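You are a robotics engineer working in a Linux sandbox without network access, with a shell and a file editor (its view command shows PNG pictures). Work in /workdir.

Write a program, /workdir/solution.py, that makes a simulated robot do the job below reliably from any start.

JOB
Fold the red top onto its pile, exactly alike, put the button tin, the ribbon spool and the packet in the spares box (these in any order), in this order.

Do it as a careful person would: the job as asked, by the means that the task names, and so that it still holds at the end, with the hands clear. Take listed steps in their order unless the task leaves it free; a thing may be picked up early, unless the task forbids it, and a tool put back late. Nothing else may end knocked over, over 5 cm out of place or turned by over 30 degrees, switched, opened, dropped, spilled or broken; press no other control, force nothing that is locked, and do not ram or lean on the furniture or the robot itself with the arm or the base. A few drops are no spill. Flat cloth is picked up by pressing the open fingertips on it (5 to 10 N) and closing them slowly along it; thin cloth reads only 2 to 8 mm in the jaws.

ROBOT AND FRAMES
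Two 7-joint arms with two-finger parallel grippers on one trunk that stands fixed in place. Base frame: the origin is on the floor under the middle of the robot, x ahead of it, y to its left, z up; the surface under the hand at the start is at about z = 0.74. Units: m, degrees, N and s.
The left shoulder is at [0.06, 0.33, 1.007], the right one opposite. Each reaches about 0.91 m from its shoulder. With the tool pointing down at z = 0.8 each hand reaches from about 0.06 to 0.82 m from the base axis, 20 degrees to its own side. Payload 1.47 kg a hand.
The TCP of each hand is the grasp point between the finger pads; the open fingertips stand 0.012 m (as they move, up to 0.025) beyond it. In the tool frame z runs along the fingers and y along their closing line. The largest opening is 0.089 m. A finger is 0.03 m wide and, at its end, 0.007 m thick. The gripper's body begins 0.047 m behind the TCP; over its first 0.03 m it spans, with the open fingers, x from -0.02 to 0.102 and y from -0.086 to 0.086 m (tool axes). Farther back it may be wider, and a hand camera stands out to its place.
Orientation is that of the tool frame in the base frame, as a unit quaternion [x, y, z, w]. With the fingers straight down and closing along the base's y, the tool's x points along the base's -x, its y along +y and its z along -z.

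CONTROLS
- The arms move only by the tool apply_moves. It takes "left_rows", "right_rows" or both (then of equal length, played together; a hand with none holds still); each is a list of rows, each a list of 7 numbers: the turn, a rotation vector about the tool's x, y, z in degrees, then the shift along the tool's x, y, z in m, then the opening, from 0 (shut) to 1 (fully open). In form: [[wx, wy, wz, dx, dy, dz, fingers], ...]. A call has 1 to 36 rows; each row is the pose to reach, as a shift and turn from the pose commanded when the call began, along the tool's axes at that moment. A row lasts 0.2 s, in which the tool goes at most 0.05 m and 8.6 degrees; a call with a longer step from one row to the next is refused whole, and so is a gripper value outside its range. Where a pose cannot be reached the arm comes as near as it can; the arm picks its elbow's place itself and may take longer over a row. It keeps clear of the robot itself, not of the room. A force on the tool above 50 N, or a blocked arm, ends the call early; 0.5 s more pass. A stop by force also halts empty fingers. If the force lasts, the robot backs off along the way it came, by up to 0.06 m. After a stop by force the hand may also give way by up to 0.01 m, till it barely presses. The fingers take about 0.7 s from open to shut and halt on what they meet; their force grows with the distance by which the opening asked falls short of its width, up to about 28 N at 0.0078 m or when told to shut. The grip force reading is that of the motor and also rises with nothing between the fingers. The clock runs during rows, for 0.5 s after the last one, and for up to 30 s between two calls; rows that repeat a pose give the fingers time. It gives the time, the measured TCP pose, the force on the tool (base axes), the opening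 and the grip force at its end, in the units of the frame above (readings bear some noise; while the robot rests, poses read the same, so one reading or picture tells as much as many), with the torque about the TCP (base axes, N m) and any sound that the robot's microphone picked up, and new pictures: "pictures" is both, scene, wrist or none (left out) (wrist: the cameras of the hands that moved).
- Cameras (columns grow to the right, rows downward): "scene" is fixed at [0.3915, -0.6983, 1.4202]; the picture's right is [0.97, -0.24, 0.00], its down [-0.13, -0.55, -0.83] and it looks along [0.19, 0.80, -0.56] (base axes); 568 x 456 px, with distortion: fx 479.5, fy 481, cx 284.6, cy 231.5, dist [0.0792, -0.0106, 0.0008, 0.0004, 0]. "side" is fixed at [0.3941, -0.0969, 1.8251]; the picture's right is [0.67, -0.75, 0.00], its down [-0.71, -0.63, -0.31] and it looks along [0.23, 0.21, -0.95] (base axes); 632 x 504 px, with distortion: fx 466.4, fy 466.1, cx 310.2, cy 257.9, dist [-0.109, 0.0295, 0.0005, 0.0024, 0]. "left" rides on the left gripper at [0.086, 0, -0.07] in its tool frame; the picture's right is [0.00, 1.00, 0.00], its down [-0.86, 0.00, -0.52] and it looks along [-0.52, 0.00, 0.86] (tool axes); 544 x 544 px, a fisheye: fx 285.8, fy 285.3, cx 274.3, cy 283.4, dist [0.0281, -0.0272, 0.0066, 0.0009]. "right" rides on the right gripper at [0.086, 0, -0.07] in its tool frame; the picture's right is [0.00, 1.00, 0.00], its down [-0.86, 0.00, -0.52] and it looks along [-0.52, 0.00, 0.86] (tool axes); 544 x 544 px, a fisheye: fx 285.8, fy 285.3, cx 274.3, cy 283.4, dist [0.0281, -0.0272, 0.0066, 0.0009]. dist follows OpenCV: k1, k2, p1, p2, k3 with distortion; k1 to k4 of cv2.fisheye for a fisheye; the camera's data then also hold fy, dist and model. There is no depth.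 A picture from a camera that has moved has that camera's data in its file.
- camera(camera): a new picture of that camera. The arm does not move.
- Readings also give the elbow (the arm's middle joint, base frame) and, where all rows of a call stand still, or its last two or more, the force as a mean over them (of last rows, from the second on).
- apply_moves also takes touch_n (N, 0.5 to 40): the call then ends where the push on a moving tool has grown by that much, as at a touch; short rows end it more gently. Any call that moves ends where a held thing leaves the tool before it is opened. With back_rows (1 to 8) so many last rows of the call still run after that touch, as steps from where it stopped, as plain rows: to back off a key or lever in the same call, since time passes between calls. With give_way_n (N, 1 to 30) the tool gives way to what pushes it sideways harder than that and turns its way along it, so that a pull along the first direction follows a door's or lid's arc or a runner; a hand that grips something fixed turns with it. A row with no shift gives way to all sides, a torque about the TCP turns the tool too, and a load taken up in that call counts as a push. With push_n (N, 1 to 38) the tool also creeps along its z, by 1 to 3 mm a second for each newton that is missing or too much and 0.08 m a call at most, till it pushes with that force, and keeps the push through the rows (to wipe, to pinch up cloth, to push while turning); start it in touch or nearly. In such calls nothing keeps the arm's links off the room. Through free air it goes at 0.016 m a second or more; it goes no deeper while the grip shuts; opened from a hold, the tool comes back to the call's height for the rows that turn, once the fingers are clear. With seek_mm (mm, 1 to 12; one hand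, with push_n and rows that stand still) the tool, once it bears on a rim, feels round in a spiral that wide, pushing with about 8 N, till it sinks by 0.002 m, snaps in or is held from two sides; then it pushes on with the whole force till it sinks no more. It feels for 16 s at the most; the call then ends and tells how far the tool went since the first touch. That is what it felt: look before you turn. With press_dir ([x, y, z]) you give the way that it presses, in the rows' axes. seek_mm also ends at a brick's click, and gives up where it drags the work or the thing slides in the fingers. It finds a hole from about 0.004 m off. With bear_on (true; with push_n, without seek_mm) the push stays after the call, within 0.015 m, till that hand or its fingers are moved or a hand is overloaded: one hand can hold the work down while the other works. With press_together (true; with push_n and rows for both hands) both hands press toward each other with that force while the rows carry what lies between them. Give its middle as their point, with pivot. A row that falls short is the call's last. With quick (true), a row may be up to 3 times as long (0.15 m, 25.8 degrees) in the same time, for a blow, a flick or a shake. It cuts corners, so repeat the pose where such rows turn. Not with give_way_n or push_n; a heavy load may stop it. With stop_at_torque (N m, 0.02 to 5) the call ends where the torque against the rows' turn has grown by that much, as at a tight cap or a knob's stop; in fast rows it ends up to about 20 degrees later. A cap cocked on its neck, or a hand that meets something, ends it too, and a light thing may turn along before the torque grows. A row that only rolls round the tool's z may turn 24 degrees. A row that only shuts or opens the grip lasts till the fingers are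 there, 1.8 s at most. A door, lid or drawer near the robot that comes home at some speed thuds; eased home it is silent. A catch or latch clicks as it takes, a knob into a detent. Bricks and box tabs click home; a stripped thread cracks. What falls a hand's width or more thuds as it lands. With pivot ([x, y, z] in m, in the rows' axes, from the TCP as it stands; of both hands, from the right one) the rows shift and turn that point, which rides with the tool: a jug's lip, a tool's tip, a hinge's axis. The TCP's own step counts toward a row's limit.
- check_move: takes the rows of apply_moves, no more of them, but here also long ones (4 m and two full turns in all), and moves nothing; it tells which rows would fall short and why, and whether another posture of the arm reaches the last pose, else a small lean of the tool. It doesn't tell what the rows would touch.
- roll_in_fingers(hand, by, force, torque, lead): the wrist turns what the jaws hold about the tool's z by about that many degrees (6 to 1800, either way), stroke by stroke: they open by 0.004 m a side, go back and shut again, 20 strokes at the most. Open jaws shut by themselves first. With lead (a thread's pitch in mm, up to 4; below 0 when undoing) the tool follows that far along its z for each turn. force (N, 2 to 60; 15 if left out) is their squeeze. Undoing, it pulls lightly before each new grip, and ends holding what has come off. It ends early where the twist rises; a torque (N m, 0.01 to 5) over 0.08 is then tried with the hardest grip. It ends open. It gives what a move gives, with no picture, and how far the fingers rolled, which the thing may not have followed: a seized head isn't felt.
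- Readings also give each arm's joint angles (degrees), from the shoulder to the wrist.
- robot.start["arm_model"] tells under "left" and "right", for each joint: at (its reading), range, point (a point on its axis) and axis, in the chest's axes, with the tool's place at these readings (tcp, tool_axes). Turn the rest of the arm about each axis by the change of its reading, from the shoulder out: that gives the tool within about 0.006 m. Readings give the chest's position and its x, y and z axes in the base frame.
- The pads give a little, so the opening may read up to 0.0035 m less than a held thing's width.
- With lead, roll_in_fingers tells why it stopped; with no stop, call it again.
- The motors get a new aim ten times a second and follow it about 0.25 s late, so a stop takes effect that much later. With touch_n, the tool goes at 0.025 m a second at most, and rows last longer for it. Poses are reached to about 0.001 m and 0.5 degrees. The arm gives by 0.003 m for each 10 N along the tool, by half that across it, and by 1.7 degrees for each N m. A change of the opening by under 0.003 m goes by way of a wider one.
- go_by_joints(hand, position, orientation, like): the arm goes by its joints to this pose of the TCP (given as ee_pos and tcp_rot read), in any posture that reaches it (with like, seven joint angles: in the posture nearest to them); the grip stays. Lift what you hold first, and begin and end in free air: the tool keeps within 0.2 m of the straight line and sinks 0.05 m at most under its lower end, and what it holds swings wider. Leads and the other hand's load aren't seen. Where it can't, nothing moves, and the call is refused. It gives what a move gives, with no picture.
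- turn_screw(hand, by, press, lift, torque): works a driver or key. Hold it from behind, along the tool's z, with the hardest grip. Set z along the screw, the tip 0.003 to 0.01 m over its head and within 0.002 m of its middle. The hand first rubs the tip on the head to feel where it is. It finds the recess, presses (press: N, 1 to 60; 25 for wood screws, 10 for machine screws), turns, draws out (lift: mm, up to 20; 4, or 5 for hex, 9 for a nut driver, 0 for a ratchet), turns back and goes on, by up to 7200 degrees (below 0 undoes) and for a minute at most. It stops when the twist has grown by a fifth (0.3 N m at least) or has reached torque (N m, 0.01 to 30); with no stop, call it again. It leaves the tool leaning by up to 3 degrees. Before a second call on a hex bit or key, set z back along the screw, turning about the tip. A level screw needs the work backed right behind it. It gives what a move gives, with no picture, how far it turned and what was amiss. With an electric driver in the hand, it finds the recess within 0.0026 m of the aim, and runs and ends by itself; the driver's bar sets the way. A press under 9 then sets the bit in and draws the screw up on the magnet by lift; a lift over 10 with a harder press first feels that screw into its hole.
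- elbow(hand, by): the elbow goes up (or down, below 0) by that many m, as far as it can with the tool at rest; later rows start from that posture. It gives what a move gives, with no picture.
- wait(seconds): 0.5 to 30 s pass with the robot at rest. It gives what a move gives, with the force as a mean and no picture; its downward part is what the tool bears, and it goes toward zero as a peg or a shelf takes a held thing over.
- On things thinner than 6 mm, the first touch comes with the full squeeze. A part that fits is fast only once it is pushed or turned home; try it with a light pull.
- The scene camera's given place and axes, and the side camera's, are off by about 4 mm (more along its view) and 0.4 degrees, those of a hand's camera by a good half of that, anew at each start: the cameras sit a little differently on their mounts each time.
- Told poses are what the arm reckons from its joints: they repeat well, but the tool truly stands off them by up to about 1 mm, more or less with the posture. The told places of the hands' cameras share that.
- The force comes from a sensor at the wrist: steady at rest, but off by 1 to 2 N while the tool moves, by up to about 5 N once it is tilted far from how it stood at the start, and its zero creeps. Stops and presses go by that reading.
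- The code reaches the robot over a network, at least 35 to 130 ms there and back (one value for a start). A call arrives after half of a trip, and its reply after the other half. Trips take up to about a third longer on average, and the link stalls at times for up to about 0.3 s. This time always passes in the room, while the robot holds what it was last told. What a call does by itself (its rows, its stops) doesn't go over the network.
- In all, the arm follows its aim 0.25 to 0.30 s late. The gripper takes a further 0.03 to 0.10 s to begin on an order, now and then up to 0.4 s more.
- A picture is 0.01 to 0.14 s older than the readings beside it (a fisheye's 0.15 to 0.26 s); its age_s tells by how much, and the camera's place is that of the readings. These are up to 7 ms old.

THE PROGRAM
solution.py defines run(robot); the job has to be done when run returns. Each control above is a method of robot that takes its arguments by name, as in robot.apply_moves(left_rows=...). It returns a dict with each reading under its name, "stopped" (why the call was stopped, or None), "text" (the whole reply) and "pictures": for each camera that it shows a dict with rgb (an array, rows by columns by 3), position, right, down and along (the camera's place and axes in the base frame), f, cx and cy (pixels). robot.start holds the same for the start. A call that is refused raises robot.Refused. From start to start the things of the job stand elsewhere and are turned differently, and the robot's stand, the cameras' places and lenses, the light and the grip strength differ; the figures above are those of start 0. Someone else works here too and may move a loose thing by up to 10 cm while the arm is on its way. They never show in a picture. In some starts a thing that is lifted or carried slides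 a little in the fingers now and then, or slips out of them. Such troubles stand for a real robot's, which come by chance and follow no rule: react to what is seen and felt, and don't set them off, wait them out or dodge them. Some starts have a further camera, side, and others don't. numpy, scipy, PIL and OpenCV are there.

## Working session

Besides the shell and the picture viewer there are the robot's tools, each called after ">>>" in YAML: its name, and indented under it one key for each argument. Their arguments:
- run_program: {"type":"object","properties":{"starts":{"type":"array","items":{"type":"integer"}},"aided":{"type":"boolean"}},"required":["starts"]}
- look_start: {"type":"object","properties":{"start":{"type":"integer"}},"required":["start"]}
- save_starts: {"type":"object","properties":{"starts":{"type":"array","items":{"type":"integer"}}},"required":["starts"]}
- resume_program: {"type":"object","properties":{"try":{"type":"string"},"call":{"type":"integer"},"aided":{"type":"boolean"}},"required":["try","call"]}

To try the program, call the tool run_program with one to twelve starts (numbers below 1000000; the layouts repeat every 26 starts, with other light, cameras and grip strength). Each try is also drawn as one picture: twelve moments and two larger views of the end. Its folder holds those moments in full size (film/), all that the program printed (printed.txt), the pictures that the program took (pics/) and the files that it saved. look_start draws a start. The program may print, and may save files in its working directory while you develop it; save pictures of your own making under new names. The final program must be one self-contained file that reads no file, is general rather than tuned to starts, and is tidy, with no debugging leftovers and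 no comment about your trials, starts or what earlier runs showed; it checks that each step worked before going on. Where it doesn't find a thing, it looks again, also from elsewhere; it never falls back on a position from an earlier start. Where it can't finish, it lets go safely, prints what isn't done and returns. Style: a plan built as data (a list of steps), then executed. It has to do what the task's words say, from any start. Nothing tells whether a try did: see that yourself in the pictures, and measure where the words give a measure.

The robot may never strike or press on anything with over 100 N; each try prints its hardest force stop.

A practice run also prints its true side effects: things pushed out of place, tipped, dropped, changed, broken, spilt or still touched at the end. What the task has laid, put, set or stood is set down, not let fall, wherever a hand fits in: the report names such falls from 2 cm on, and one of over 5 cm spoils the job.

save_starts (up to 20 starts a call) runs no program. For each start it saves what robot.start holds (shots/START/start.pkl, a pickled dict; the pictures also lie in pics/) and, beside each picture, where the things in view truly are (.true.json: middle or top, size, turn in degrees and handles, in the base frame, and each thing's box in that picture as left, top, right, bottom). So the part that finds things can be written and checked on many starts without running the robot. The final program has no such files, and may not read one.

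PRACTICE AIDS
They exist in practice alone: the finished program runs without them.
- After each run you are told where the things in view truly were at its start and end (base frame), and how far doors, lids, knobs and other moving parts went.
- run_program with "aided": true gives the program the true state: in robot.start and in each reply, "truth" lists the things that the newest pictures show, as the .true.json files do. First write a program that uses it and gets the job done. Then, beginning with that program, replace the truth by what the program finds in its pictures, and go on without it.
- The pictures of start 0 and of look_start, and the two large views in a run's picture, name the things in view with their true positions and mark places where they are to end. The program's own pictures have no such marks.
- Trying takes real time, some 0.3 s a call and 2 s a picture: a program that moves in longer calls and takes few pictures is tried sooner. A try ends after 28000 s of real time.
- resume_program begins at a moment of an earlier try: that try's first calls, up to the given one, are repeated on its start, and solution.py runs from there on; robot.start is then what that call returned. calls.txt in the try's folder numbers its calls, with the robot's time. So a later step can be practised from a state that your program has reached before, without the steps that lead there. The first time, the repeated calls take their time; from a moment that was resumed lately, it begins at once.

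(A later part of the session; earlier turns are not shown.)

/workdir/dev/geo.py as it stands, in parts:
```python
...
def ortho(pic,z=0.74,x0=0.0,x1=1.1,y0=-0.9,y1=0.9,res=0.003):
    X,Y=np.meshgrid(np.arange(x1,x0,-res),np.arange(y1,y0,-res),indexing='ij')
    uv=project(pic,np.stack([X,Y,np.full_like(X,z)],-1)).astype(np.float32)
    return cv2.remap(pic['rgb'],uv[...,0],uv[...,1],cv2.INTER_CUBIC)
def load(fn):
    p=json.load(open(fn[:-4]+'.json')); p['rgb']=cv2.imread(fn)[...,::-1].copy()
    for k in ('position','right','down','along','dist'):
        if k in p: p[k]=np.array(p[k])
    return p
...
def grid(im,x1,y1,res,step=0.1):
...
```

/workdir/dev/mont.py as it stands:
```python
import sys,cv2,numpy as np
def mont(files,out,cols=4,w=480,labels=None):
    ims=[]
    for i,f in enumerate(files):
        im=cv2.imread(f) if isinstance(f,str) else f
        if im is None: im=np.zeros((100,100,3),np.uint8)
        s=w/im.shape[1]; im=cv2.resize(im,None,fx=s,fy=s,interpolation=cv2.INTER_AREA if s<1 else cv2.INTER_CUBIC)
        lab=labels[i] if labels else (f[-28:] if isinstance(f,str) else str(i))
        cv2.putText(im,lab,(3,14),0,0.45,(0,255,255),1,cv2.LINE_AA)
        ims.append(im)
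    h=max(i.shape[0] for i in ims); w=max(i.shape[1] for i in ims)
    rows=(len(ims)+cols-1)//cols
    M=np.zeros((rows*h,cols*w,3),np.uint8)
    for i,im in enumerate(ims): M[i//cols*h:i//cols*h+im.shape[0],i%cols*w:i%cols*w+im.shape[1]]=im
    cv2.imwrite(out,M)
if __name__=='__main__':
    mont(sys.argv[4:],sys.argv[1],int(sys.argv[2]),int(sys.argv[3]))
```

>>> run_program:
  starts: [0,1,2,3,4,5,6,7]
  aided: true

```text
start 0: the program crashed; ended at 21 s after 7 calls; force stops 0; side effects: red top is still touched; picture: runs/005_start0/film.png
truly, at the start (base frame, m): red top middle [0.368, 0.094, 0.772], its own corners (two of the hem, then the upper outer ends) [[0.345, 0.018, 0.741], [0.362, 0.089, 0.741], [0.478, 0.106, 0.741], [0.277, 0.07, 0.741]], the middle of its top edge [0.419, 0.165, 0.745], 21% lying open; button tin middle [0.644, 0.014, 0.75], turned -33.0 degrees; spares box top [0.692, -0.228, 0.753], turned 179.0 degrees; ribbon spool middle [0.545, -0.092, 0.759], turned -64.0 degrees; packet middle [0.549, -0.222, 0.759], turned -20.0 degrees; folded red top middle [0.36, -0.321, 0.801], turned -90.0 degrees; folded red top middle [0.368, -0.315, 0.78], turned -89.0 degrees; folded red top middle [0.36, -0.323, 0.759], turned -91.0 degrees; order board middle [0.36, -0.32, 0.744], turned -90.0 degrees; spares board middle [0.61, -0.26, 0.744], turned -90.0 degrees
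truly, at the end (base frame, m): red top middle [0.372, 0.092, 0.77], its own corners (two of the hem, then the upper outer ends) [[0.345, 0.018, 0.741], [0.366, 0.089, 0.741], [0.478, 0.104, 0.778], [0.278, 0.067, 0.741]], the middle of its top edge [0.42, 0.165, 0.745], 20% lying open; button tin middle [0.644, 0.014, 0.75], turned -33.0 degrees; spares box top [0.692, -0.228, 0.753], turned 179.0 degrees; ribbon spool middle [0.545, -0.092, 0.759], turned -64.0 degrees; packet middle [0.549, -0.222, 0.759], turned -20.0 degrees; spares board middle [0.61, -0.26, 0.744], turned -90.0 degrees; spares box middle [0.692, -0.228, 0.766], turned 179.0 degrees; folded red top middle [0.368, -0.315, 0.78], turned -89.0 degrees; folded red top middle [0.36, -0.321, 0.801], turned -90.0 degrees; folded red top middle [0.36, -0.323, 0.759], turned -91.0 degrees; order board middle [0.36, -0.32, 0.744], turned -90.0 degrees
Traceback (most recent call last):
  File "solution.py", line 125, in run
    A.path([{h:W([None,None,0.85]) for h in HANDS},both(mid,0.97,0.13,a+165),both(np.array([0.48,0.15]),1.05,0.17,135,lean=(15,0)),both(np.array([0.5,yc]),1.08,0.22,90,lean=(15,0))],pictures='scene'); A.rep('up')
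    ~~~~~~^^^^^^^^^^^^^^^^^^^^^^^^^^^^^^^^^^^^^^^^^^^^^^^^^^^^^^^^^^^^^^^^^^^^^^^^^^^^^^^^^^^^^^^^^^^^^^^^^^^^^^^^^^^^^^^^^^^^^^^^^^^^^^^^^^^^^^^^^^^^^^^^^^^^^^^^^^^^^^^^^^^^^^^^^^^^^^^^^^^^^^^^^^^^^
  File "solution.py", line 78, in path
    def path(s,ways,speed=0.22,turn=40.0,**kw): return s.play(s.tracks(ways,speed,turn),**kw)
                                                       ~~~~~~^^^^^^^^^^^^^^^^^^^^^^^^^^^^^^^^
  File "solution.py", line 64, in play
    log(s.robot.check_move(**{h+'_rows':s.rows(h,tr[a:a+36][-1:]) for h,tr in tracks.items()})['text']); raise Off()
                                                                                                         ^^^^^^^^^^^
<run_path>.Off

start 1: the program crashed; ended at 19 s after 7 calls; force stops 0; side effects: red top is still touched; picture: runs/005_start1/film.png
truly, at the start (base frame, m): red top middle [0.404, 0.18, 0.772], its own corners (two of the hem, then the upper outer ends) [[0.387, 0.103, 0.741], [0.398, 0.175, 0.741], [0.512, 0.201, 0.741], [0.315, 0.148, 0.741]], the middle of its top edge [0.448, 0.255, 0.745], 21% lying open; button tin middle [0.625, -0.229, 0.759], turned -22.0 degrees; spares box top [0.612, -0.341, 0.753], turned -89.0 degrees; ribbon spool middle [0.624, -0.037, 0.752], turned 122.0 degrees; packet middle [0.543, -0.081, 0.755], turned 97.0 degrees; folded red top middle [0.348, -0.272, 0.801], turned -91.0 degrees; folded red top middle [0.355, -0.267, 0.78], turned -90.0 degrees; folded red top middle [0.348, -0.275, 0.759], turned -92.0 degrees; order board middle [0.348, -0.271, 0.744], turned -91.0 degrees; spares board middle [0.611, -0.261, 0.744], turned -89.0 degrees; spares box middle [0.612, -0.341, 0.766], turned -89.0 degrees
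truly, at the end (base frame, m): red top middle [0.401, 0.166, 0.838], its own corners (two of the hem, then the upper outer ends) [[0.388, 0.101, 0.742], [0.413, 0.171, 0.741], [0.531, 0.182, 0.932], [0.293, 0.17, 0.962]], the middle of its top edge [0.427, 0.226, 0.785], 19% lying open; button tin middle [0.625, -0.229, 0.759], turned -22.0 degrees; spares box top [0.612, -0.341, 0.753], turned -89.0 degrees; ribbon spool middle [0.624, -0.037, 0.752], turned 122.0 degrees; packet middle [0.543, -0.081, 0.755], turned 97.0 degrees
Traceback (most recent call last):
  File "solution.py", line 125, in run
    A.path([{h:W([None,None,0.85]) for h in HANDS},both(mid,0.97,0.13,a+165),both(np.array([0.48,0.15]),1.05,0.17,135,lean=(15,0)),both(np.array([0.5,yc]),1.08,0.22,90,lean=(15,0))],pictures='scene'); A.rep('up')
    ~~~~~~^^^^^^^^^^^^^^^^^^^^^^^^^^^^^^^^^^^^^^^^^^^^^^^^^^^^^^^^^^^^^^^^^^^^^^^^^^^^^^^^^^^^^^^^^^^^^^^^^^^^^^^^^^^^^^^^^^^^^^^^^^^^^^^^^^^^^^^^^^^^^^^^^^^^^^^^^^^^^^^^^^^^^^^^^^^^^^^^^^^^^^^^^^^^^
  File "solution.py", line 78, in path
    def path(s,ways,speed=0.22,turn=40.0,**kw): return s.play(s.tracks(ways,speed,turn),**kw)
                                                       ~~~~~~^^^^^^^^^^^^^^^^^^^^^^^^^^^^^^^^
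  File "solution.py", line 64, in play
    log(s.robot.check_move(**{h+'_rows':s.rows(h,tr[a:a+36][-1:]) for h,tr in tracks.items()})['text']); raise Off()
                                                                                                         ^^^^^^^^^^^
<run_path>.Off

start 2: the program crashed; ended at 21 s after 7 calls; force stops 0; side effects: red top is still touched; picture: runs/005_start2/film.png
truly, at the start (base frame, m): red top middle [0.399, 0.162, 0.772], its own corners (two of the hem, then the upper outer ends) [[0.384, 0.084, 0.741], [0.393, 0.156, 0.741], [0.506, 0.186, 0.741], [0.311, 0.128, 0.741]], the middle of its top edge [0.441, 0.238, 0.745], 20% lying open; button tin middle [0.512, -0.096, 0.756], turned 56.0 degrees; spares box top [0.61, -0.34, 0.753], turned -90.0 degrees; ribbon spool middle [0.675, -0.186, 0.761], turned -38.0 degrees; packet middle [0.596, -0.166, 0.759], turned -106.0 degrees; folded red top middle [0.353, -0.352, 0.801], turned -92.0 degrees; folded red top middle [0.359, -0.347, 0.78], turned -90.0 degrees; folded red top middle [0.353, -0.356, 0.759], turned -93.0 degrees; order board middle [0.353, -0.351, 0.744], turned -92.0 degrees; spares box middle [0.61, -0.34, 0.766], turned -90.0 degrees
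truly, at the end (base frame, m): red top middle [0.403, 0.162, 0.772], its own corners (two of the hem, then the upper outer ends) [[0.384, 0.084, 0.741], [0.404, 0.16, 0.741], [0.51, 0.191, 0.807], [0.312, 0.126, 0.741]], the middle of its top edge [0.443, 0.239, 0.745], 21% lying open; button tin middle [0.512, -0.096, 0.756], turned 56.0 degrees; spares box top [0.61, -0.34, 0.753], turned -90.0 degrees; ribbon spool middle [0.675, -0.186, 0.761], turned -38.0 degrees; packet middle [0.596, -0.166, 0.759], turned -106.0 degrees
Traceback (most recent call last):
  File "solution.py", line 125, in run
    A.path([{h:W([None,None,0.85]) for h in HANDS},both(mid,0.97,0.13,a+165),both(np.array([0.48,0.15]),1.05,0.17,135,lean=(15,0)),both(np.array([0.5,yc]),1.08,0.22,90,lean=(15,0))],pictures='scene'); A.rep('up')
    ~~~~~~^^^^^^^^^^^^^^^^^^^^^^^^^^^^^^^^^^^^^^^^^^^^^^^^^^^^^^^^^^^^^^^^^^^^^^^^^^^^^^^^^^^^^^^^^^^^^^^^^^^^^^^^^^^^^^^^^^^^^^^^^^^^^^^^^^^^^^^^^^^^^^^^^^^^^^^^^^^^^^^^^^^^^^^^^^^^^^^^^^^^^^^^^^^^^
  File "solution.py", line 78, in path
    def path(s,ways,speed=0.22,turn=40.0,**kw): return s.play(s.tracks(ways,speed,turn),**kw)
                                                       ~~~~~~^^^^^^^^^^^^^^^^^^^^^^^^^^^^^^^^
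  File "solution.py", line 64, in play
    log(s.robot.check_move(**{h+'_rows':s.rows(h,tr[a:a+36][-1:]) for h,tr in tracks.items()})['text']); raise Off()
                                                                                                         ^^^^^^^^^^^
<run_path>.Off

start 3: the program crashed; ended at 33 s after 12 calls; force stops 0; side effects: none; picture: runs/005_start3/film.png
truly, at the start (base frame, m): red top middle [0.403, 0.052, 0.772], its own corners (two of the hem, then the upper outer ends) [[0.409, -0.027, 0.741], [0.399, 0.045, 0.741], [0.5, 0.103, 0.741], [0.327, -0.005, 0.741]], the middle of its top edge [0.423, 0.136, 0.745], 21% lying open; button tin middle [0.667, -0.219, 0.759], turned -37.0 degrees; spares box top [0.61, -0.34, 0.753], turned -90.0 degrees; ribbon spool middle [0.515, -0.117, 0.758], turned 86.0 degrees; packet middle [0.58, -0.212, 0.759], turned -164.0 degrees; folded red top middle [0.368, -0.356, 0.801], turned -90.0 degrees; folded red top middle [0.375, -0.351, 0.78], turned -89.0 degrees; folded red top middle [0.368, -0.359, 0.759], turned -92.0 degrees; order board middle [0.368, -0.356, 0.744], turned -90.0 degrees; spares box middle [0.61, -0.34, 0.766], turned -90.0 degrees
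truly, at the end (base frame, m): red top middle [0.418, 0.182, 0.747], its own corners (two of the hem, then the upper outer ends) [[0.606, 0.335, 0.744], [0.6, 0.03, 0.742], [0.349, -0.033, 0.749], [0.351, 0.407, 0.741]], the middle of its top edge [0.425, 0.193, 0.746], 67% lying open; button tin middle [0.667, -0.219, 0.759], turned -37.0 degrees; spares box top [0.61, -0.34, 0.753], turned -90.0 degrees; ribbon spool middle [0.515, -0.117, 0.758], turned 86.0 degrees; packet middle [0.58, -0.212, 0.759], turned -164.0 degrees; folded red top middle [0.368, -0.356, 0.801], turned -90.0 degrees; folded red top middle [0.375, -0.351, 0.78], turned -89.0 degrees; folded red top middle [0.368, -0.359, 0.759], turned -92.0 degrees; order board middle [0.368, -0.356, 0.744], turned -90.0 degrees; spares box middle [0.61, -0.34, 0.766], turned -90.0 degrees; spares board middle [0.61, -0.26, 0.744], turned -90.0 degrees
Traceback (most recent call last):
  File "solution.py", line 132, in run
    A.path([{h:W(g=0.4) for h in HANDS},B(0.33,0.85),{'left':W([0.55,yc,1.17],180,(0,0),1),'right':W([0.4,-0.3,1.05],180,(0,0),1)}],pictures='both'); A.rep('look')
    ~~~~~~^^^^^^^^^^^^^^^^^^^^^^^^^^^^^^^^^^^^^^^^^^^^^^^^^^^^^^^^^^^^^^^^^^^^^^^^^^^^^^^^^^^^^^^^^^^^^^^^^^^^^^^^^^^^^^^^^^^^^^^^^^^^^^^^^^^^^^^^^^
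  File "solution.py", line 78, in path
    def path(s,ways,speed=0.22,turn=40.0,**kw): return s.play(s.tracks(ways,speed,turn),**kw)
                                                       ~~~~~~^^^^^^^^^^^^^^^^^^^^^^^^^^^^^^^^
  File "solution.py", line 64, in play
    log(s.robot.check_move(**{h+'_rows':s.rows(h,tr[a:a+36][-1:]) for h,tr in tracks.items()})['text']); raise Off()
                                                                                                         ^^^^^^^^^^^
<run_path>.Off

start 4: the program crashed; ended at 38 s after 13 calls; force stops 0; side effects: red top is still touched; picture: runs/005_start4/film.png
truly, at the start (base frame, m): red top middle [0.48, -0.005, 0.772], its own corners (two of the hem, then the upper outer ends) [[0.484, -0.084, 0.741], [0.476, -0.012, 0.741], [0.578, 0.044, 0.741], [0.403, -0.06, 0.741]], the middle of its top edge [0.502, 0.079, 0.745], 21% lying open; button tin middle [0.6, -0.132, 0.75], turned -13.0 degrees; spares box top [0.655, -0.413, 0.753], turned 175.0 degrees; ribbon spool middle [0.701, -0.123, 0.752], turned -156.0 degrees; packet middle [0.667, -0.253, 0.759], turned 128.0 degrees; folded red top middle [0.365, -0.411, 0.801], turned -88.0 degrees; folded red top middle [0.373, -0.404, 0.78], turned -87.0 degrees; folded red top middle [0.367, -0.412, 0.759], turned -90.0 degrees; spares board middle [0.61, -0.36, 0.744], turned -90.0 degrees; order board middle [0.365, -0.41, 0.744], turned -88.0 degrees; spares box middle [0.655, -0.413, 0.766], turned 175.0 degrees
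truly, at the end (base frame, m): red top middle [0.495, -0.085, 0.764], its own corners (two of the hem, then the upper outer ends) [[0.423, -0.103, 0.742], [0.586, -0.065, 0.766], [0.348, -0.136, 0.756], [0.476, -0.006, 0.741]], the middle of its top edge [0.547, -0.115, 0.806], 20% lying open; button tin middle [0.6, -0.132, 0.75], turned -13.0 degrees; spares box top [0.655, -0.413, 0.753], turned 175.0 degrees; ribbon spool middle [0.701, -0.123, 0.752], turned -156.0 degrees; packet middle [0.667, -0.253, 0.759], turned 128.0 degrees; folded red top middle [0.373, -0.404, 0.78], turned -87.0 degrees; order board middle [0.365, -0.41, 0.744], turned -88.0 degrees; folded red top middle [0.367, -0.412, 0.759], turned -90.0 degrees; folded red top middle [0.365, -0.411, 0.801], turned -88.0 degrees; spares board middle [0.61, -0.36, 0.744], turned -90.0 degrees; spares box middle [0.655, -0.413, 0.766], turned 175.0 degrees
Traceback (most recent call last):
  File "solution.py", line 131, in run
    A.path([B(0.68,1.06),B(0.66,1.0),B(0.46,0.80,lean=(30,0)),B(0.35,0.755)],pictures='scene'); A.rep('laid'); A.ltop()
    ~~~~~~^^^^^^^^^^^^^^^^^^^^^^^^^^^^^^^^^^^^^^^^^^^^^^^^^^^^^^^^^^^^^^^^^^^^^^^^^^^^^^^^^^^^
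  File "solution.py", line 78, in path
    def path(s,ways,speed=0.22,turn=40.0,**kw): return s.play(s.tracks(ways,speed,turn),**kw)
                                                       ~~~~~~^^^^^^^^^^^^^^^^^^^^^^^^^^^^^^^^
  File "solution.py", line 64, in play
    log(s.robot.check_move(**{h+'_rows':s.rows(h,tr[a:a+36][-1:]) for h,tr in tracks.items()})['text']); raise Off()
                                                                                                         ^^^^^^^^^^^
<run_path>.Off

start 5: the program crashed; ended at 35 s after 12 calls; force stops 0; side effects: none; picture: runs/005_start5/film.png
truly, at the start (base frame, m): red top middle [0.401, 0.075, 0.772], its own corners (two of the hem, then the upper outer ends) [[0.414, -0.003, 0.741], [0.398, 0.068, 0.741], [0.495, 0.134, 0.741], [0.33, 0.013, 0.741]], the middle of its top edge [0.416, 0.161, 0.745], 21% lying open; button tin middle [0.549, -0.124, 0.758], turned -154.0 degrees; spares box top [0.628, -0.364, 0.753], turned -84.0 degrees; ribbon spool middle [0.599, -0.239, 0.761], turned -65.0 degrees; packet middle [0.743, -0.17, 0.75], turned 86.0 degrees; folded red top middle [0.351, -0.345, 0.801], turned -91.0 degrees; folded red top middle [0.357, -0.34, 0.78], turned -90.0 degrees; folded red top middle [0.351, -0.348, 0.759], turned -93.0 degrees; order board middle [0.351, -0.344, 0.744], turned -91.0 degrees; spares board middle [0.621, -0.285, 0.744], turned -84.0 degrees; spares box middle [0.628, -0.364, 0.766], turned -84.0 degrees
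truly, at the end (base frame, m): red top middle [0.42, 0.243, 0.747], its own corners (two of the hem, then the upper outer ends) [[0.639, 0.341, 0.742], [0.559, 0.035, 0.742], [0.335, 0.044, 0.745], [0.36, 0.461, 0.743]], the middle of its top edge [0.424, 0.26, 0.746], 68% lying open; button tin middle [0.549, -0.124, 0.758], turned -154.0 degrees; spares box top [0.628, -0.364, 0.753], turned -84.0 degrees; ribbon spool middle [0.599, -0.239, 0.761], turned -65.0 degrees; packet middle [0.743, -0.17, 0.75], turned 86.0 degrees; folded red top middle [0.351, -0.345, 0.801], turned -91.0 degrees; folded red top middle [0.357, -0.34, 0.78], turned -90.0 degrees; folded red top middle [0.351, -0.348, 0.759], turned -93.0 degrees; order board middle [0.351, -0.344, 0.744], turned -91.0 degrees; spares board middle [0.621, -0.285, 0.744], turned -84.0 degrees; spares box middle [0.628, -0.364, 0.766], turned -84.0 degrees
Traceback (most recent call last):
  File "solution.py", line 132, in run
    A.path([{h:W(g=0.4) for h in HANDS},B(0.33,0.85),{'left':W([0.55,yc,1.17],180,(0,0),1),'right':W([0.4,-0.3,1.05],180,(0,0),1)}],pictures='both'); A.rep('look')
    ~~~~~~^^^^^^^^^^^^^^^^^^^^^^^^^^^^^^^^^^^^^^^^^^^^^^^^^^^^^^^^^^^^^^^^^^^^^^^^^^^^^^^^^^^^^^^^^^^^^^^^^^^^^^^^^^^^^^^^^^^^^^^^^^^^^^^^^^^^^^^^^^
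  File "solution.py", line 78, in path
    def path(s,ways,speed=0.22,turn=40.0,**kw): return s.play(s.tracks(ways,speed,turn),**kw)
                                                       ~~~~~~^^^^^^^^^^^^^^^^^^^^^^^^^^^^^^^^
  File "solution.py", line 64, in play
    log(s.robot.check_move(**{h+'_rows':s.rows(h,tr[a:a+36][-1:]) for h,tr in tracks.items()})['text']); raise Off()
                                                                                                         ^^^^^^^^^^^
<run_path>.Off

start 6: the program crashed; ended at 37 s after 15 calls; force stops 0; side effects: none; picture: runs/005_start6/film.png
truly, at the start (base frame, m): red top middle [0.425, 0.044, 0.772], its own corners (two of the hem, then the upper outer ends) [[0.419, -0.035, 0.741], [0.421, 0.038, 0.741], [0.529, 0.08, 0.741], [0.342, 0.0, 0.741]], the middle of its top edge [0.458, 0.124, 0.745], 21% lying open; button tin middle [0.618, -0.281, 0.759], turned 31.0 degrees; spares box top [0.661, -0.4, 0.753], turned 88.0 degrees; ribbon spool middle [0.723, -0.142, 0.752], turned 128.0 degrees; packet middle [0.76, -0.267, 0.75], turned 53.0 degrees; spares board middle [0.61, -0.36, 0.744], turned -90.0 degrees; spares box middle [0.661, -0.4, 0.766], turned 88.0 degrees; folded red top middle [0.356, -0.426, 0.801], turned -89.0 degrees; folded red top middle [0.364, -0.419, 0.78], turned -88.0 degrees; folded red top middle [0.356, -0.428, 0.759], turned -90.0 degrees; order board middle [0.356, -0.425, 0.744], turned -89.0 degrees
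truly, at the end (base frame, m): red top middle [0.504, -0.099, 0.766], its own corners (two of the hem, then the upper outer ends) [[0.455, -0.016, 0.742], [0.586, -0.127, 0.762], [0.332, -0.121, 0.76], [0.571, 0.014, 0.741]], the middle of its top edge [0.537, -0.188, 0.777], 26% lying open; button tin middle [0.618, -0.281, 0.759], turned 31.0 degrees; spares box top [0.661, -0.4, 0.753], turned 88.0 degrees; ribbon spool middle [0.723, -0.142, 0.752], turned 128.0 degrees; packet middle [0.76, -0.267, 0.75], turned 53.0 degrees; folded red top middle [0.356, -0.426, 0.801], turned -89.0 degrees; folded red top middle [0.364, -0.419, 0.78], turned -88.0 degrees; folded red top middle [0.356, -0.428, 0.759], turned -90.0 degrees; order board middle [0.356, -0.425, 0.744], turned -89.0 degrees; spares board middle [0.61, -0.36, 0.744], turned -90.0 degrees; spares box middle [0.661, -0.4, 0.766], turned 88.0 degrees
Traceback (most recent call last):
  File "solution.py", line 132, in run
    A.path([{h:W(g=0.4) for h in HANDS},B(0.33,0.85),{'left':W([0.55,yc,1.17],180,(0,0),1),'right':W([0.4,-0.3,1.05],180,(0,0),1)}],pictures='both'); A.rep('look')
    ~~~~~~^^^^^^^^^^^^^^^^^^^^^^^^^^^^^^^^^^^^^^^^^^^^^^^^^^^^^^^^^^^^^^^^^^^^^^^^^^^^^^^^^^^^^^^^^^^^^^^^^^^^^^^^^^^^^^^^^^^^^^^^^^^^^^^^^^^^^^^^^^
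  File "solution.py", line 78, in path
    def path(s,ways,speed=0.22,turn=40.0,**kw): return s.play(s.tracks(ways,speed,turn),**kw)
                                                       ~~~~~~^^^^^^^^^^^^^^^^^^^^^^^^^^^^^^^^
  File "solution.py", line 64, in play
    log(s.robot.check_move(**{h+'_rows':s.rows(h,tr[a:a+36][-1:]) for h,tr in tracks.items()})['text']); raise Off()
                                                                                                         ^^^^^^^^^^^
<run_path>.Off

start 7: the program crashed; ended at 34 s after 13 calls; force stops 0; side effects: none; picture: runs/005_start7/film.png
truly, at the start (base frame, m): red top middle [0.421, 0.094, 0.772], its own corners (two of the hem, then the upper outer ends) [[0.414, 0.015, 0.741], [0.417, 0.088, 0.741], [0.526, 0.128, 0.741], [0.337, 0.052, 0.741]], the middle of its top edge [0.456, 0.174, 0.745], 20% lying open; button tin middle [0.76, -0.208, 0.75], turned 102.0 degrees; spares box top [0.618, -0.347, 0.753], turned -89.0 degrees; ribbon spool middle [0.594, -0.159, 0.761], turned 117.0 degrees; packet middle [0.764, 0.033, 0.75], turned -21.0 degrees; folded red top middle [0.356, -0.349, 0.801], turned -95.0 degrees; folded red top middle [0.362, -0.347, 0.78], turned -94.0 degrees; folded red top middle [0.356, -0.355, 0.759], turned -96.0 degrees
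truly, at the end (base frame, m): red top middle [0.422, 0.189, 0.747], its own corners (two of the hem, then the upper outer ends) [[0.611, 0.338, 0.742], [0.6, 0.026, 0.742], [0.358, -0.03, 0.749], [0.338, 0.416, 0.742]], the middle of its top edge [0.427, 0.201, 0.746], 67% lying open; button tin middle [0.76, -0.208, 0.75], turned 102.0 degrees; spares box top [0.618, -0.347, 0.753], turned -89.0 degrees; ribbon spool middle [0.594, -0.159, 0.761], turned 117.0 degrees; packet middle [0.764, 0.033, 0.75], turned -21.0 degrees; folded red top middle [0.356, -0.349, 0.801], turned -95.0 degrees; folded red top middle [0.362, -0.347, 0.78], turned -94.0 degrees; folded red top middle [0.356, -0.355, 0.759], turned -96.0 degrees; order board middle [0.356, -0.348, 0.744], turned -95.0 degrees; spares box middle [0.618, -0.347, 0.766], turned -89.0 degrees; spares board middle [0.617, -0.267, 0.744], turned -89.0 degrees
Traceback (most recent call last):
  File "solution.py", line 132, in run
    A.path([{h:W(g=0.4) for h in HANDS},B(0.33,0.85),{'left':W([0.55,yc,1.17],180,(0,0),1),'right':W([0.4,-0.3,1.05],180,(0,0),1)}],pictures='both'); A.rep('look')
    ~~~~~~^^^^^^^^^^^^^^^^^^^^^^^^^^^^^^^^^^^^^^^^^^^^^^^^^^^^^^^^^^^^^^^^^^^^^^^^^^^^^^^^^^^^^^^^^^^^^^^^^^^^^^^^^^^^^^^^^^^^^^^^^^^^^^^^^^^^^^^^^^
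  File "solution.py", line 78, in path
    def path(s,ways,speed=0.22,turn=40.0,**kw): return s.play(s.tracks(ways,speed,turn),**kw)
                                                       ~~~~~~^^^^^^^^^^^^^^^^^^^^^^^^^^^^^^^^
  File "solution.py", line 64, in play
    log(s.robot.check_move(**{h+'_rows':s.rows(h,tr[a:a+36][-1:]) for h,tr in tracks.items()})['text']); raise Off()
                                                                                                         ^^^^^^^^^^^
<run_path>.Off
```

```bash
cd /workdir; for d in runs/005*; do echo $d $(stat -c %y $d/solution.py | cut -c12-19); cut -c1-420 $d/log.txt | grep -v '^\[0\.\|home\|above'; done
```

```text
runs/005_start0 13:39:36
right [8.0, -22.4, -0.1, 121.4, 0.0, 81.0, 7.9] [ 4.20e-01 -2.80e-01  1.05e+00  1.80e+02  0.00e+00  1.10e-01  1.00e+00]
left [9.2, -22.3, -1.1, 121.3, -0.3, 81.0, 8.2] [ 4.20e-01  2.80e-01  1.05e+00  1.80e+02 -1.10e-01 -1.10e-01  1.00e+00]
[near] t=14.5/25  l:[0.26,0.073,0.773] F[-0.5,-0.5,0.2] w=44.4 f=0.0 r:[0.478,0.106,0.766] F[-0.3,-0.5,2.6] w=44.8 f=0.5
[shut] t=20.1/80  l:[0.26,0.073,0.773] F[0.1,-0.6,0.1] w=0.4 f=0.1 r:[0.478,0.107,0.767] F[-0.4,0.3,3.8] w=4.8 f=27.9
[OFF] t=21.2/94 stopped in row 3 (left hand): the held t l:[0.26,0.072,0.805] F[-0.4,-1.2,-1.0] w=0.0 f=0.1 r:[0.479,0.109,0.806] F[-0.5,1.0,3.1] w=4.8 f=28.0
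['left_joint angles: [40.3, -13.9, 9.1, 167.4, -67.7, 11.2, 125.0]', 'right_joint angles: [32.1, 37.5, 17.5, 93.8, -14.0, 49.8, 44.6]', "left joints allow a turn about the tool's z of: [300.0, -80.0]", "right joints allow a turn about the tool's z of: [170.0, -240.0]", 'stopped in row 3 (left hand): the held thing left the tool; the commanded pose is now the measured one']
every row is in reach
runs/005_start1 13:38:54
right [8.0, -22.5, -0.1, 121.5, 0.0, 80.8, 7.7] [ 4.2000e-01 -2.8000e-01  1.0500e+00  1.8011e+02  1.1000e-01  1.1000e-01
  1.0000e+00]
left [7.6, -22.5, 0.2, 121.5, 0.1, 80.8, 8.0] [  0.42   0.28   1.05 180.23   0.23   0.     1.  ]
[near] t=14.2/32  l:[0.295,0.153,0.77] F[0.3,0.3,0.5] w=44.7 f=0.0 r:[0.513,0.2,0.767] F[-0.5,-0.2,3.5] w=44.5 f=0.1
[shut] t=16.3/63  l:[0.296,0.153,0.77] F[0.0,0.7,3.8] w=2.0 f=28.0 r:[0.513,0.202,0.768] F[0.1,0.6,4.0] w=4.5 f=27.6
[OFF] t=19.0/105  l:[0.269,0.18,0.991] F[0.2,0.0,-0.5] w=2.0 f=28.4 r:[0.53,0.182,0.953] F[-0.1,0.0,-0.2] w=4.5 f=28.4
['left_joint angles: [66.4, -83.4, -20.4, 170.7, -37.3, 67.3, 51.0]', 'right_joint angles: [45.3, 64.6, 12.9, 19.6, -11.8, 96.3, 44.4]', 'right hand out of reach, approached as far as the arm can: row 6 (row 6: the arm is stretched; short by 0.043 m and 5.0 degrees)', "left joints allow a turn about the tool's z of: [260.0, -210.0]", "right joints allow a turn about the tool's z of: [130.0, -220.0]"]
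every row is in reach
runs/005_start2 13:38:54
right [8.1, -22.6, -0.1, 121.6, -0.1, 80.7, 7.9] [  0.42  -0.28   1.05 180.11   0.23   0.     1.  ]
left [7.9, -22.6, 0.0, 121.6, 0.0, 80.8, 8.0] [  0.42   0.28   1.05 180.11   0.34   0.     1.  ]
[near] t=14.2/28  l:[0.292,0.128,0.773] F[0.1,0.0,-0.4] w=44.9 f=0.1 r:[0.506,0.185,0.767] F[0.1,-0.4,2.1] w=44.9 f=0.2
[shut] t=20.2/121  l:[0.295,0.127,0.769] F[-1.2,1.4,7.8] w=0.0 f=19.1 r:[0.506,0.187,0.768] F[0.2,1.4,6.0] w=8.1 f=3.5
[OFF] t=21.3/139 stopped in row 3 (left hand): the held t l:[0.298,0.126,0.82] F[1.0,0.2,2.8] w=0.0 f=19.4 r:[0.503,0.181,0.797] F[0.7,-0.4,-5.6] w=4.4 f=22.1
['left_joint angles: [60.3, -22.6, -25.6, 170.3, -72.9, 19.1, 119.1]', 'right_joint angles: [39.2, 55.3, 16.7, 63.3, -14.7, 65.1, 39.3]', "left joints allow a turn about the tool's z of: [300.0, -100.0]", "right joints allow a turn about the tool's z of: [150.0, -230.0]", 'stopped in row 3 (left hand): the held thing left the tool; the commanded pose is now the measured one']
every row is in reach
runs/005_start3 13:39:00
right [7.1, -22.2, 0.8, 121.1, 0.1, 81.2, 7.8] [  0.42  -0.28   1.05 180.    -0.23  -0.23   1.  ]
left [8.4, -22.5, -0.5, 121.6, 0.0, 80.7, 7.7] [  0.42   0.28   1.05 179.66   0.23  -0.23   1.  ]
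[near] t=13.2/29  l:[0.309,-0.007,0.77] F[-1.0,0.1,3.4] w=44.3 f=0.3 r:[0.501,0.105,0.768] F[0.0,0.2,0.5] w=44.0 f=0.1
[shut] t=15.0/54  l:[0.31,-0.007,0.771] F[0.1,0.7,8.1] w=2.8 f=22.9 r:[0.502,0.106,0.768] F[-1.0,0.8,6.1] w=4.3 f=23.4
[up] t=20.0/132  l:[0.497,0.44,1.101] F[-0.5,-1.2,-0.2] w=2.8 f=22.9 r:[0.493,-0.001,1.099] F[0.6,0.1,-0.2] w=4.0 f=23.1
  top [[0.49, 0.328, 0.791], [0.486, 0.041, 0.823], [0.497, -0.025, 1.08], [0.498, 0.454, 1.063]] neck [0.506, 0.223, 1.003] open 0.15 z 1.091
[laid] t=26.8/212  l:[0.34,0.464,0.774] F[0.1,-3.1,-0.2] w=2.8 f=22.9 r:[0.338,-0.026,0.773] F[1.0,2.4,-0.5] w=4.0 f=22.7
  top [[0.626, 0.334, 0.745], [0.587, 0.03, 0.742], [0.347, -0.026, 0.755], [0.365, 0.455, 0.741]] neck [0.422, 0.222, 0.746] open 0.65 z 0.774
[OFF] t=32.8/236  l:[0.507,0.265,1.13] F[0.5,0.0,-0.3] w=82.2 f=0.0 r:[0.389,-0.266,1.046] F[0.0,-0.1,0.1] w=82.2 f=0.1
['left_joint angles: [-165.6, -27.3, 168.8, 52.4, -175.5, -94.8, 165.6]', 'left hand out of reach, approached as far as the arm can: row 18 (row 18: joint 5, 6 at its end (1 is at the shoulder); short by 0.031 m and 7.0 degrees)', 'right_joint angles: [145.6, 39.6, -146.3, 132.5, 21.5, 79.0, 1.4]', "left joints allow a turn about the tool's z of: [340.0, -10.0]", "right joints allow a turn about the tool's z of: [230
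left hand would fall short: row 1 (row 1: joint 5, 6 at its end (1 is at the shoulder); short by 0.088 m and 21.0 degrees; another posture of the arm reaches the last pose)
runs/005_start4 13:38:54
right [8.0, -22.3, -0.1, 121.3, 0.2, 81.0, 7.9] [ 4.2000e-01 -2.8000e-01  1.0500e+00  1.7989e+02 -1.1000e-01  2.3000e-01
  1.0000e+00]
left [8.7, -22.4, -0.6, 121.5, -0.2, 80.9, 8.1] [4.20e-01 2.80e-01 1.05e+00 1.80e+02 1.10e-01 0.00e+00 1.00e+00]
[near] t=15.0/39  l:[0.386,-0.064,0.774] F[0.1,-0.4,0.0] w=44.4 f=0.1 r:[0.578,0.043,0.767] F[-0.1,0.3,2.9] w=45.1 f=0.9
[shut] t=23.1/158  l:[0.388,-0.064,0.769] F[-1.2,1.2,5.8] w=1.8 f=0.5 r:[0.578,0.044,0.768] F[0.2,1.1,5.8] w=4.9 f=12.3
[up] t=28.2/214  l:[0.495,0.351,1.099] F[0.2,-0.5,0.3] w=0.0 f=16.4 r:[0.495,-0.091,1.099] F[-0.1,-0.1,-0.3] w=4.6 f=19.6
  top [[0.468, -0.072, 0.741], [0.538, -0.088, 0.799], [0.499, -0.135, 1.08], [0.488, 0.02, 0.741]] neck [0.503, -0.135, 0.859] open 0.13 z 1.092
[OFF] t=37.6/283  l:[0.353,0.395,0.778] F[0.3,-0.9,-0.2] w=0.0 f=16.3 r:[0.338,-0.137,0.773] F[0.3,-0.1,0.5] w=3.8 f=20.0
['left_joint angles: [-134.6, 40.0, 85.3, 168.1, -126.2, 18.4, -22.4]', "left hand out of reach, approached as far as the arm can: row 17 (row 17: the arm would meet the robot's body; short by 0.015 m and 0.0 degrees)", 'right_joint angles: [133.4, 21.7, -73.6, 170.8, 26.8, -12.4, 126.5]', "left joints allow a turn about the tool's z of: [230.0, 0.0]", "right joints allow a turn about the tool's z of: [90.0, -360.0]"
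left hand would fall short: row 1 (row 1: the arm would meet the robot's body; short by 0.015 m and 0.0 degrees; another posture of the arm reaches the last pose)
runs/005_start5 13:38:52
right [7.7, -22.5, 0.2, 121.5, 0.1, 80.9, 8.0] [ 4.2000e-01 -2.8000e-01  1.0500e+00  1.7989e+02  1.1000e-01 -0.0000e+00
  1.0000e+00]
left [9.3, -22.5, -1.2, 121.6, -0.2, 80.8, 8.0] [ 4.2000e-01  2.8000e-01  1.0500e+00  1.7977e+02  1.1000e-01 -3.4000e-01
  1.0000e+00]
[near] t=13.6/29  l:[0.313,0.011,0.769] F[0.2,0.1,4.3] w=44.8 f=1.0 r:[0.494,0.134,0.766] F[0.2,-0.2,0.6] w=44.4 f=0.1
[shut] t=17.1/79  l:[0.312,0.011,0.77] F[-0.3,1.5,7.3] w=3.6 f=13.5 r:[0.494,0.136,0.767] F[0.0,1.0,5.8] w=4.8 f=21.5
[up] t=22.1/150  l:[0.494,0.441,1.101] F[-0.2,-0.5,-0.3] w=3.2 f=13.2 r:[0.494,0.0,1.099] F[-0.1,0.3,-0.6] w=4.4 f=21.9
  top [[0.486, 0.327, 0.794], [0.49, 0.042, 0.825], [0.499, -0.021, 1.083], [0.5, 0.452, 1.066]] neck [0.494, 0.225, 1.005] open 0.14 z 1.095
[laid] t=28.5/218  l:[0.339,0.464,0.774] F[0.8,-3.2,-0.2] w=3.2 f=13.9 r:[0.34,-0.027,0.774] F[0.4,2.7,0.4] w=4.4 f=22.1
  top [[0.627, 0.337, 0.745], [0.588, 0.027, 0.742], [0.348, -0.024, 0.758], [0.356, 0.451, 0.743]] neck [0.419, 0.222, 0.746] open 0.65 z 0.775
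[OFF] t=34.6/240  l:[0.505,0.266,1.132] F[-0.2,0.0,-0.1] w=82.0 f=0.0 r:[0.391,-0.265,1.048] F[-0.3,-0.1,0.2] w=82.0 f=0.1
['left_joint angles: [-165.3, -27.0, 168.0, 52.7, -175.2, -94.9, 165.2]', 'left hand out of reach, approached as far as the arm can: row 18 (row 18: joint 5, 6 at its end (1 is at the shoulder); short by 0.03 m and 7.0 degrees)', 'right_joint angles: [145.8, 39.2, -146.2, 132.1, 21.2, 78.8, 1.5]', "left joints allow a turn about the tool's z of: [340.0, -10.0]", "right joints allow a turn about the tool's z of: [230.
left hand would fall short: row 1 (row 1: joint 5, 6 at its end (1 is at the shoulder); short by 0.089 m and 21.0 degrees; another posture of the arm reaches the last pose)
runs/005_start6 13:38:53
right [7.4, -22.5, 0.4, 121.6, 0.2, 80.9, 7.7] [ 4.20e-01 -2.80e-01  1.05e+00  1.80e+02  0.00e+00  1.10e-01  1.00e+00]
left [5.7, -22.6, 1.8, 121.5, 0.6, 80.8, 7.3] [4.20e-01 2.80e-01 1.05e+00 1.80e+02 2.30e-01 1.10e-01 1.00e+00]
[near] t=13.3/29  l:[0.324,-0.004,0.774] F[0.0,0.1,0.6] w=44.8 f=0.1 r:[0.529,0.08,0.767] F[0.0,-0.2,3.5] w=44.5 f=0.1
[press] t=14.2/42  l:[0.323,-0.003,0.773] F[-0.6,0.4,2.7] w=44.8 f=0.4 r:[0.529,0.081,0.766] F[-0.8,0.1,4.5] w=44.8 f=1.0
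[shut] t=16.2/71  l:[0.323,-0.003,0.772] F[-0.3,0.3,0.5] w=0.0 f=22.6 r:[0.53,0.081,0.768] F[-1.4,-0.6,6.9] w=4.3 f=27.9
[up] t=21.1/137  l:[0.494,0.35,1.103] F[-0.1,0.3,0.3] w=0.0 f=22.8 r:[0.495,-0.09,1.103] F[0.0,0.0,-0.9] w=4.3 f=27.3
  top [[0.453, -0.006, 0.742], [0.522, -0.096, 0.798], [0.497, -0.134, 1.085], [0.543, 0.031, 0.741]] neck [0.476, -0.137, 0.864] open 0.14 z 1.097
[laid] t=30.5/234  l:[0.336,0.394,0.776] F[-0.1,0.2,0.9] w=0.0 f=22.3 r:[0.338,-0.136,0.776] F[-0.1,0.2,-0.2] w=4.3 f=28.0
  top [[0.455, -0.016, 0.742], [0.583, -0.128, 0.766], [0.346, -0.136, 0.76], [0.571, 0.014, 0.741]] neck [0.533, -0.185, 0.773] open 0.25 z 0.818
[OFF] t=36.7/260  l:[0.5,0.187,1.124] F[0.3,0.0,0.4] w=80.8 f=0.1 r:[0.389,-0.276,1.046] F[0.0,-0.8,-0.4] w=81.5 f=0.1
['left_joint angles: [-154.1, -29.6, 165.4, 50.2, -174.2, -94.5, 175.0]', 'left hand out of reach, approached as far as the arm can: row 16 (row 16: joint 5, 6, 7 at its end (1 is at the shoulder); short by 0.035 m and 7.0 degrees)', 'right_joint angles: [146.2, 39.8, -147.7, 133.4, 20.7, 78.0, 2.2]', "left joints allow a turn about the tool's z of: [350.0, 0.0]", "right joints allow a turn about the tool's z of: [23
left hand would fall short: row 1 (row 1: joint 5, 6, 7 at its end (1 is at the shoulder); short by 0.103 m and 21.0 degrees; another posture of the arm reaches the last pose)
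runs/005_start7 13:39:43
right [8.4, -22.5, -0.3, 121.5, -0.1, 80.9, 8.0] [ 4.2000e-01 -2.8000e-01  1.0500e+00  1.8011e+02  1.1000e-01  0.0000e+00
  1.0000e+00]
left [6.1, -22.4, 1.3, 121.3, 0.6, 81.1, 7.4] [ 4.2000e-01  2.8000e-01  1.0500e+00  1.8011e+02  0.0000e+00 -1.1000e-01
  1.0000e+00]
[near] t=13.3/25  l:[0.318,0.053,0.769] F[0.3,0.7,3.4] w=44.8 f=0.6 r:[0.527,0.127,0.766] F[-0.1,0.0,2.4] w=44.8 f=0.3
[press] t=14.2/37  l:[0.319,0.053,0.768] F[0.8,2.4,13.5] w=45.6 f=2.7 r:[0.527,0.128,0.766] F[-1.1,-0.3,3.7] w=44.8 f=0.4
[shut] t=15.8/64  l:[0.319,0.052,0.769] F[0.9,0.4,12.5] w=2.5 f=27.7 r:[0.527,0.129,0.767] F[-0.2,0.4,5.2] w=4.5 f=28.5
[up] t=20.6/141  l:[0.494,0.44,1.103] F[0.1,-0.2,0.0] w=2.5 f=27.9 r:[0.495,-0.0,1.102] F[0.2,-0.1,-1.1] w=3.9 f=27.3
  top [[0.49, 0.329, 0.794], [0.489, 0.041, 0.825], [0.499, -0.022, 1.085], [0.504, 0.449, 1.067]] neck [0.509, 0.221, 1.006] open 0.15 z 1.096
[laid] t=27.2/201  l:[0.339,0.465,0.776] F[0.5,-2.3,0.5] w=2.5 f=27.5 r:[0.338,-0.025,0.777] F[0.4,2.2,-2.1] w=3.9 f=27.8
  top [[0.625, 0.338, 0.742], [0.59, 0.03, 0.742], [0.348, -0.022, 0.76], [0.358, 0.45, 0.744]] neck [0.424, 0.222, 0.746] open 0.65 z 0.778
[OFF] t=33.5/218  l:[0.505,0.265,1.132] F[0.1,0.0,0.2] w=82.9 f=0.1 r:[0.39,-0.266,1.049] F[0.0,-0.2,-0.6] w=81.5 f=0.0
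['left_joint angles: [-164.9, -26.4, 167.9, 53.3, -175.1, -94.5, 165.3]', 'left hand out of reach, approached as far as the arm can: row 18 (row 18: joint 5, 6 at its end (1 is at the shoulder); short by 0.03 m and 7.0 degrees)', 'right_joint angles: [145.6, 39.2, -146.3, 131.9, 21.3, 79.2, 1.6]', "left joints allow a turn about the tool's z of: [340.0, -10.0]", "right joints allow a turn about the tool's z of: [230.
left hand would fall short: row 1 (row 1: joint 5, 6 at its end (1 is at the shoulder); short by 0.088 m and 21.0 degrees; another posture of the arm reaches the last pose)
```

```bash
cd /workdir; ls runs/005_start7/film runs/005_start7/pics/*.png | tr '\n' ' '; python3 dev/mont.py dev/a.png 3 640 $(ls runs/005_start7/pics/*scene.png | tail -n 4) $(ls runs/005_start7/film/* | tail -n 1) $(ls runs/005_start3/film/* | tail -n 1)
```

```text
runs/005_start7/pics/000_left.png runs/005_start7/pics/000_right.png runs/005_start7/pics/000_scene.png runs/005_start7/pics/000_side.png runs/005_start7/pics/004_scene.png runs/005_start7/pics/008_scene.png runs/005_start7/pics/011_scene.png runs/005_start7/pics/012_scene.png runs/005_start7/pics/013_left.png runs/005_start7/pics/013_right.png runs/005_start7/pics/013_scene.png  runs/005_start7/film: 00_0s.png 01_7s.png 02_7s.png 03_11s.png 04_21s.png 05_21s.png 06_22s.png 07_22s.png 08_27s.png 09_33s.png 10_33s.png 11_34s.png 
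```

View /workdir/dev/a.png

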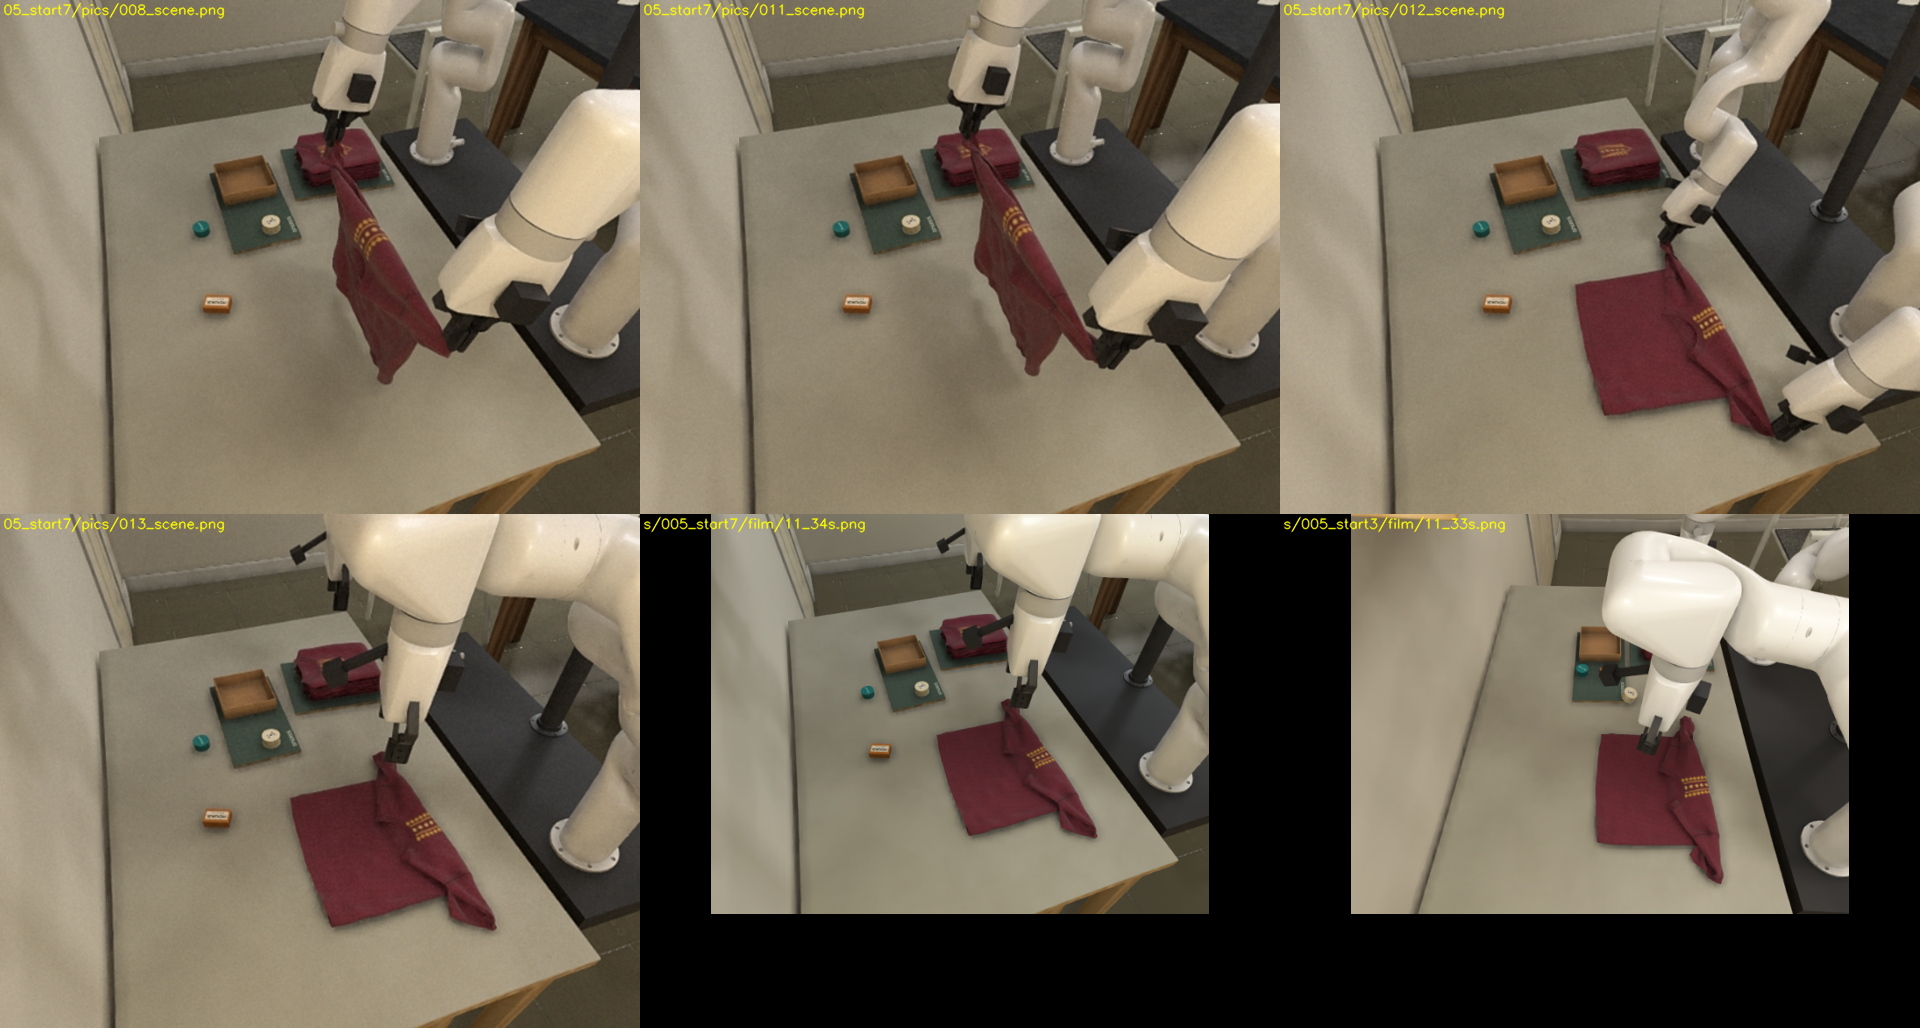

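```bash
cd /workdir/dev; cat > ov.py <<'E'
import sys
from geo import *; from mont import mont
cols=int(sys.argv[1]); w=int(sys.argv[2]); res=0.8/w
mont([grid(ortho(load(f),z=0.745,x0=0.15,x1=0.8,y0=-0.2,y1=0.6,res=res)[...,::-1],0.8,0.6,res) for f in sys.argv[3:]],'/workdir/dev/a.png',cols,w,[f[-30:] for f in sys.argv[3:]])
E
python3 ov.py 2 900 ../runs/005_start7/pics/013_{left,scene}.png
```

```text
(no output)
```

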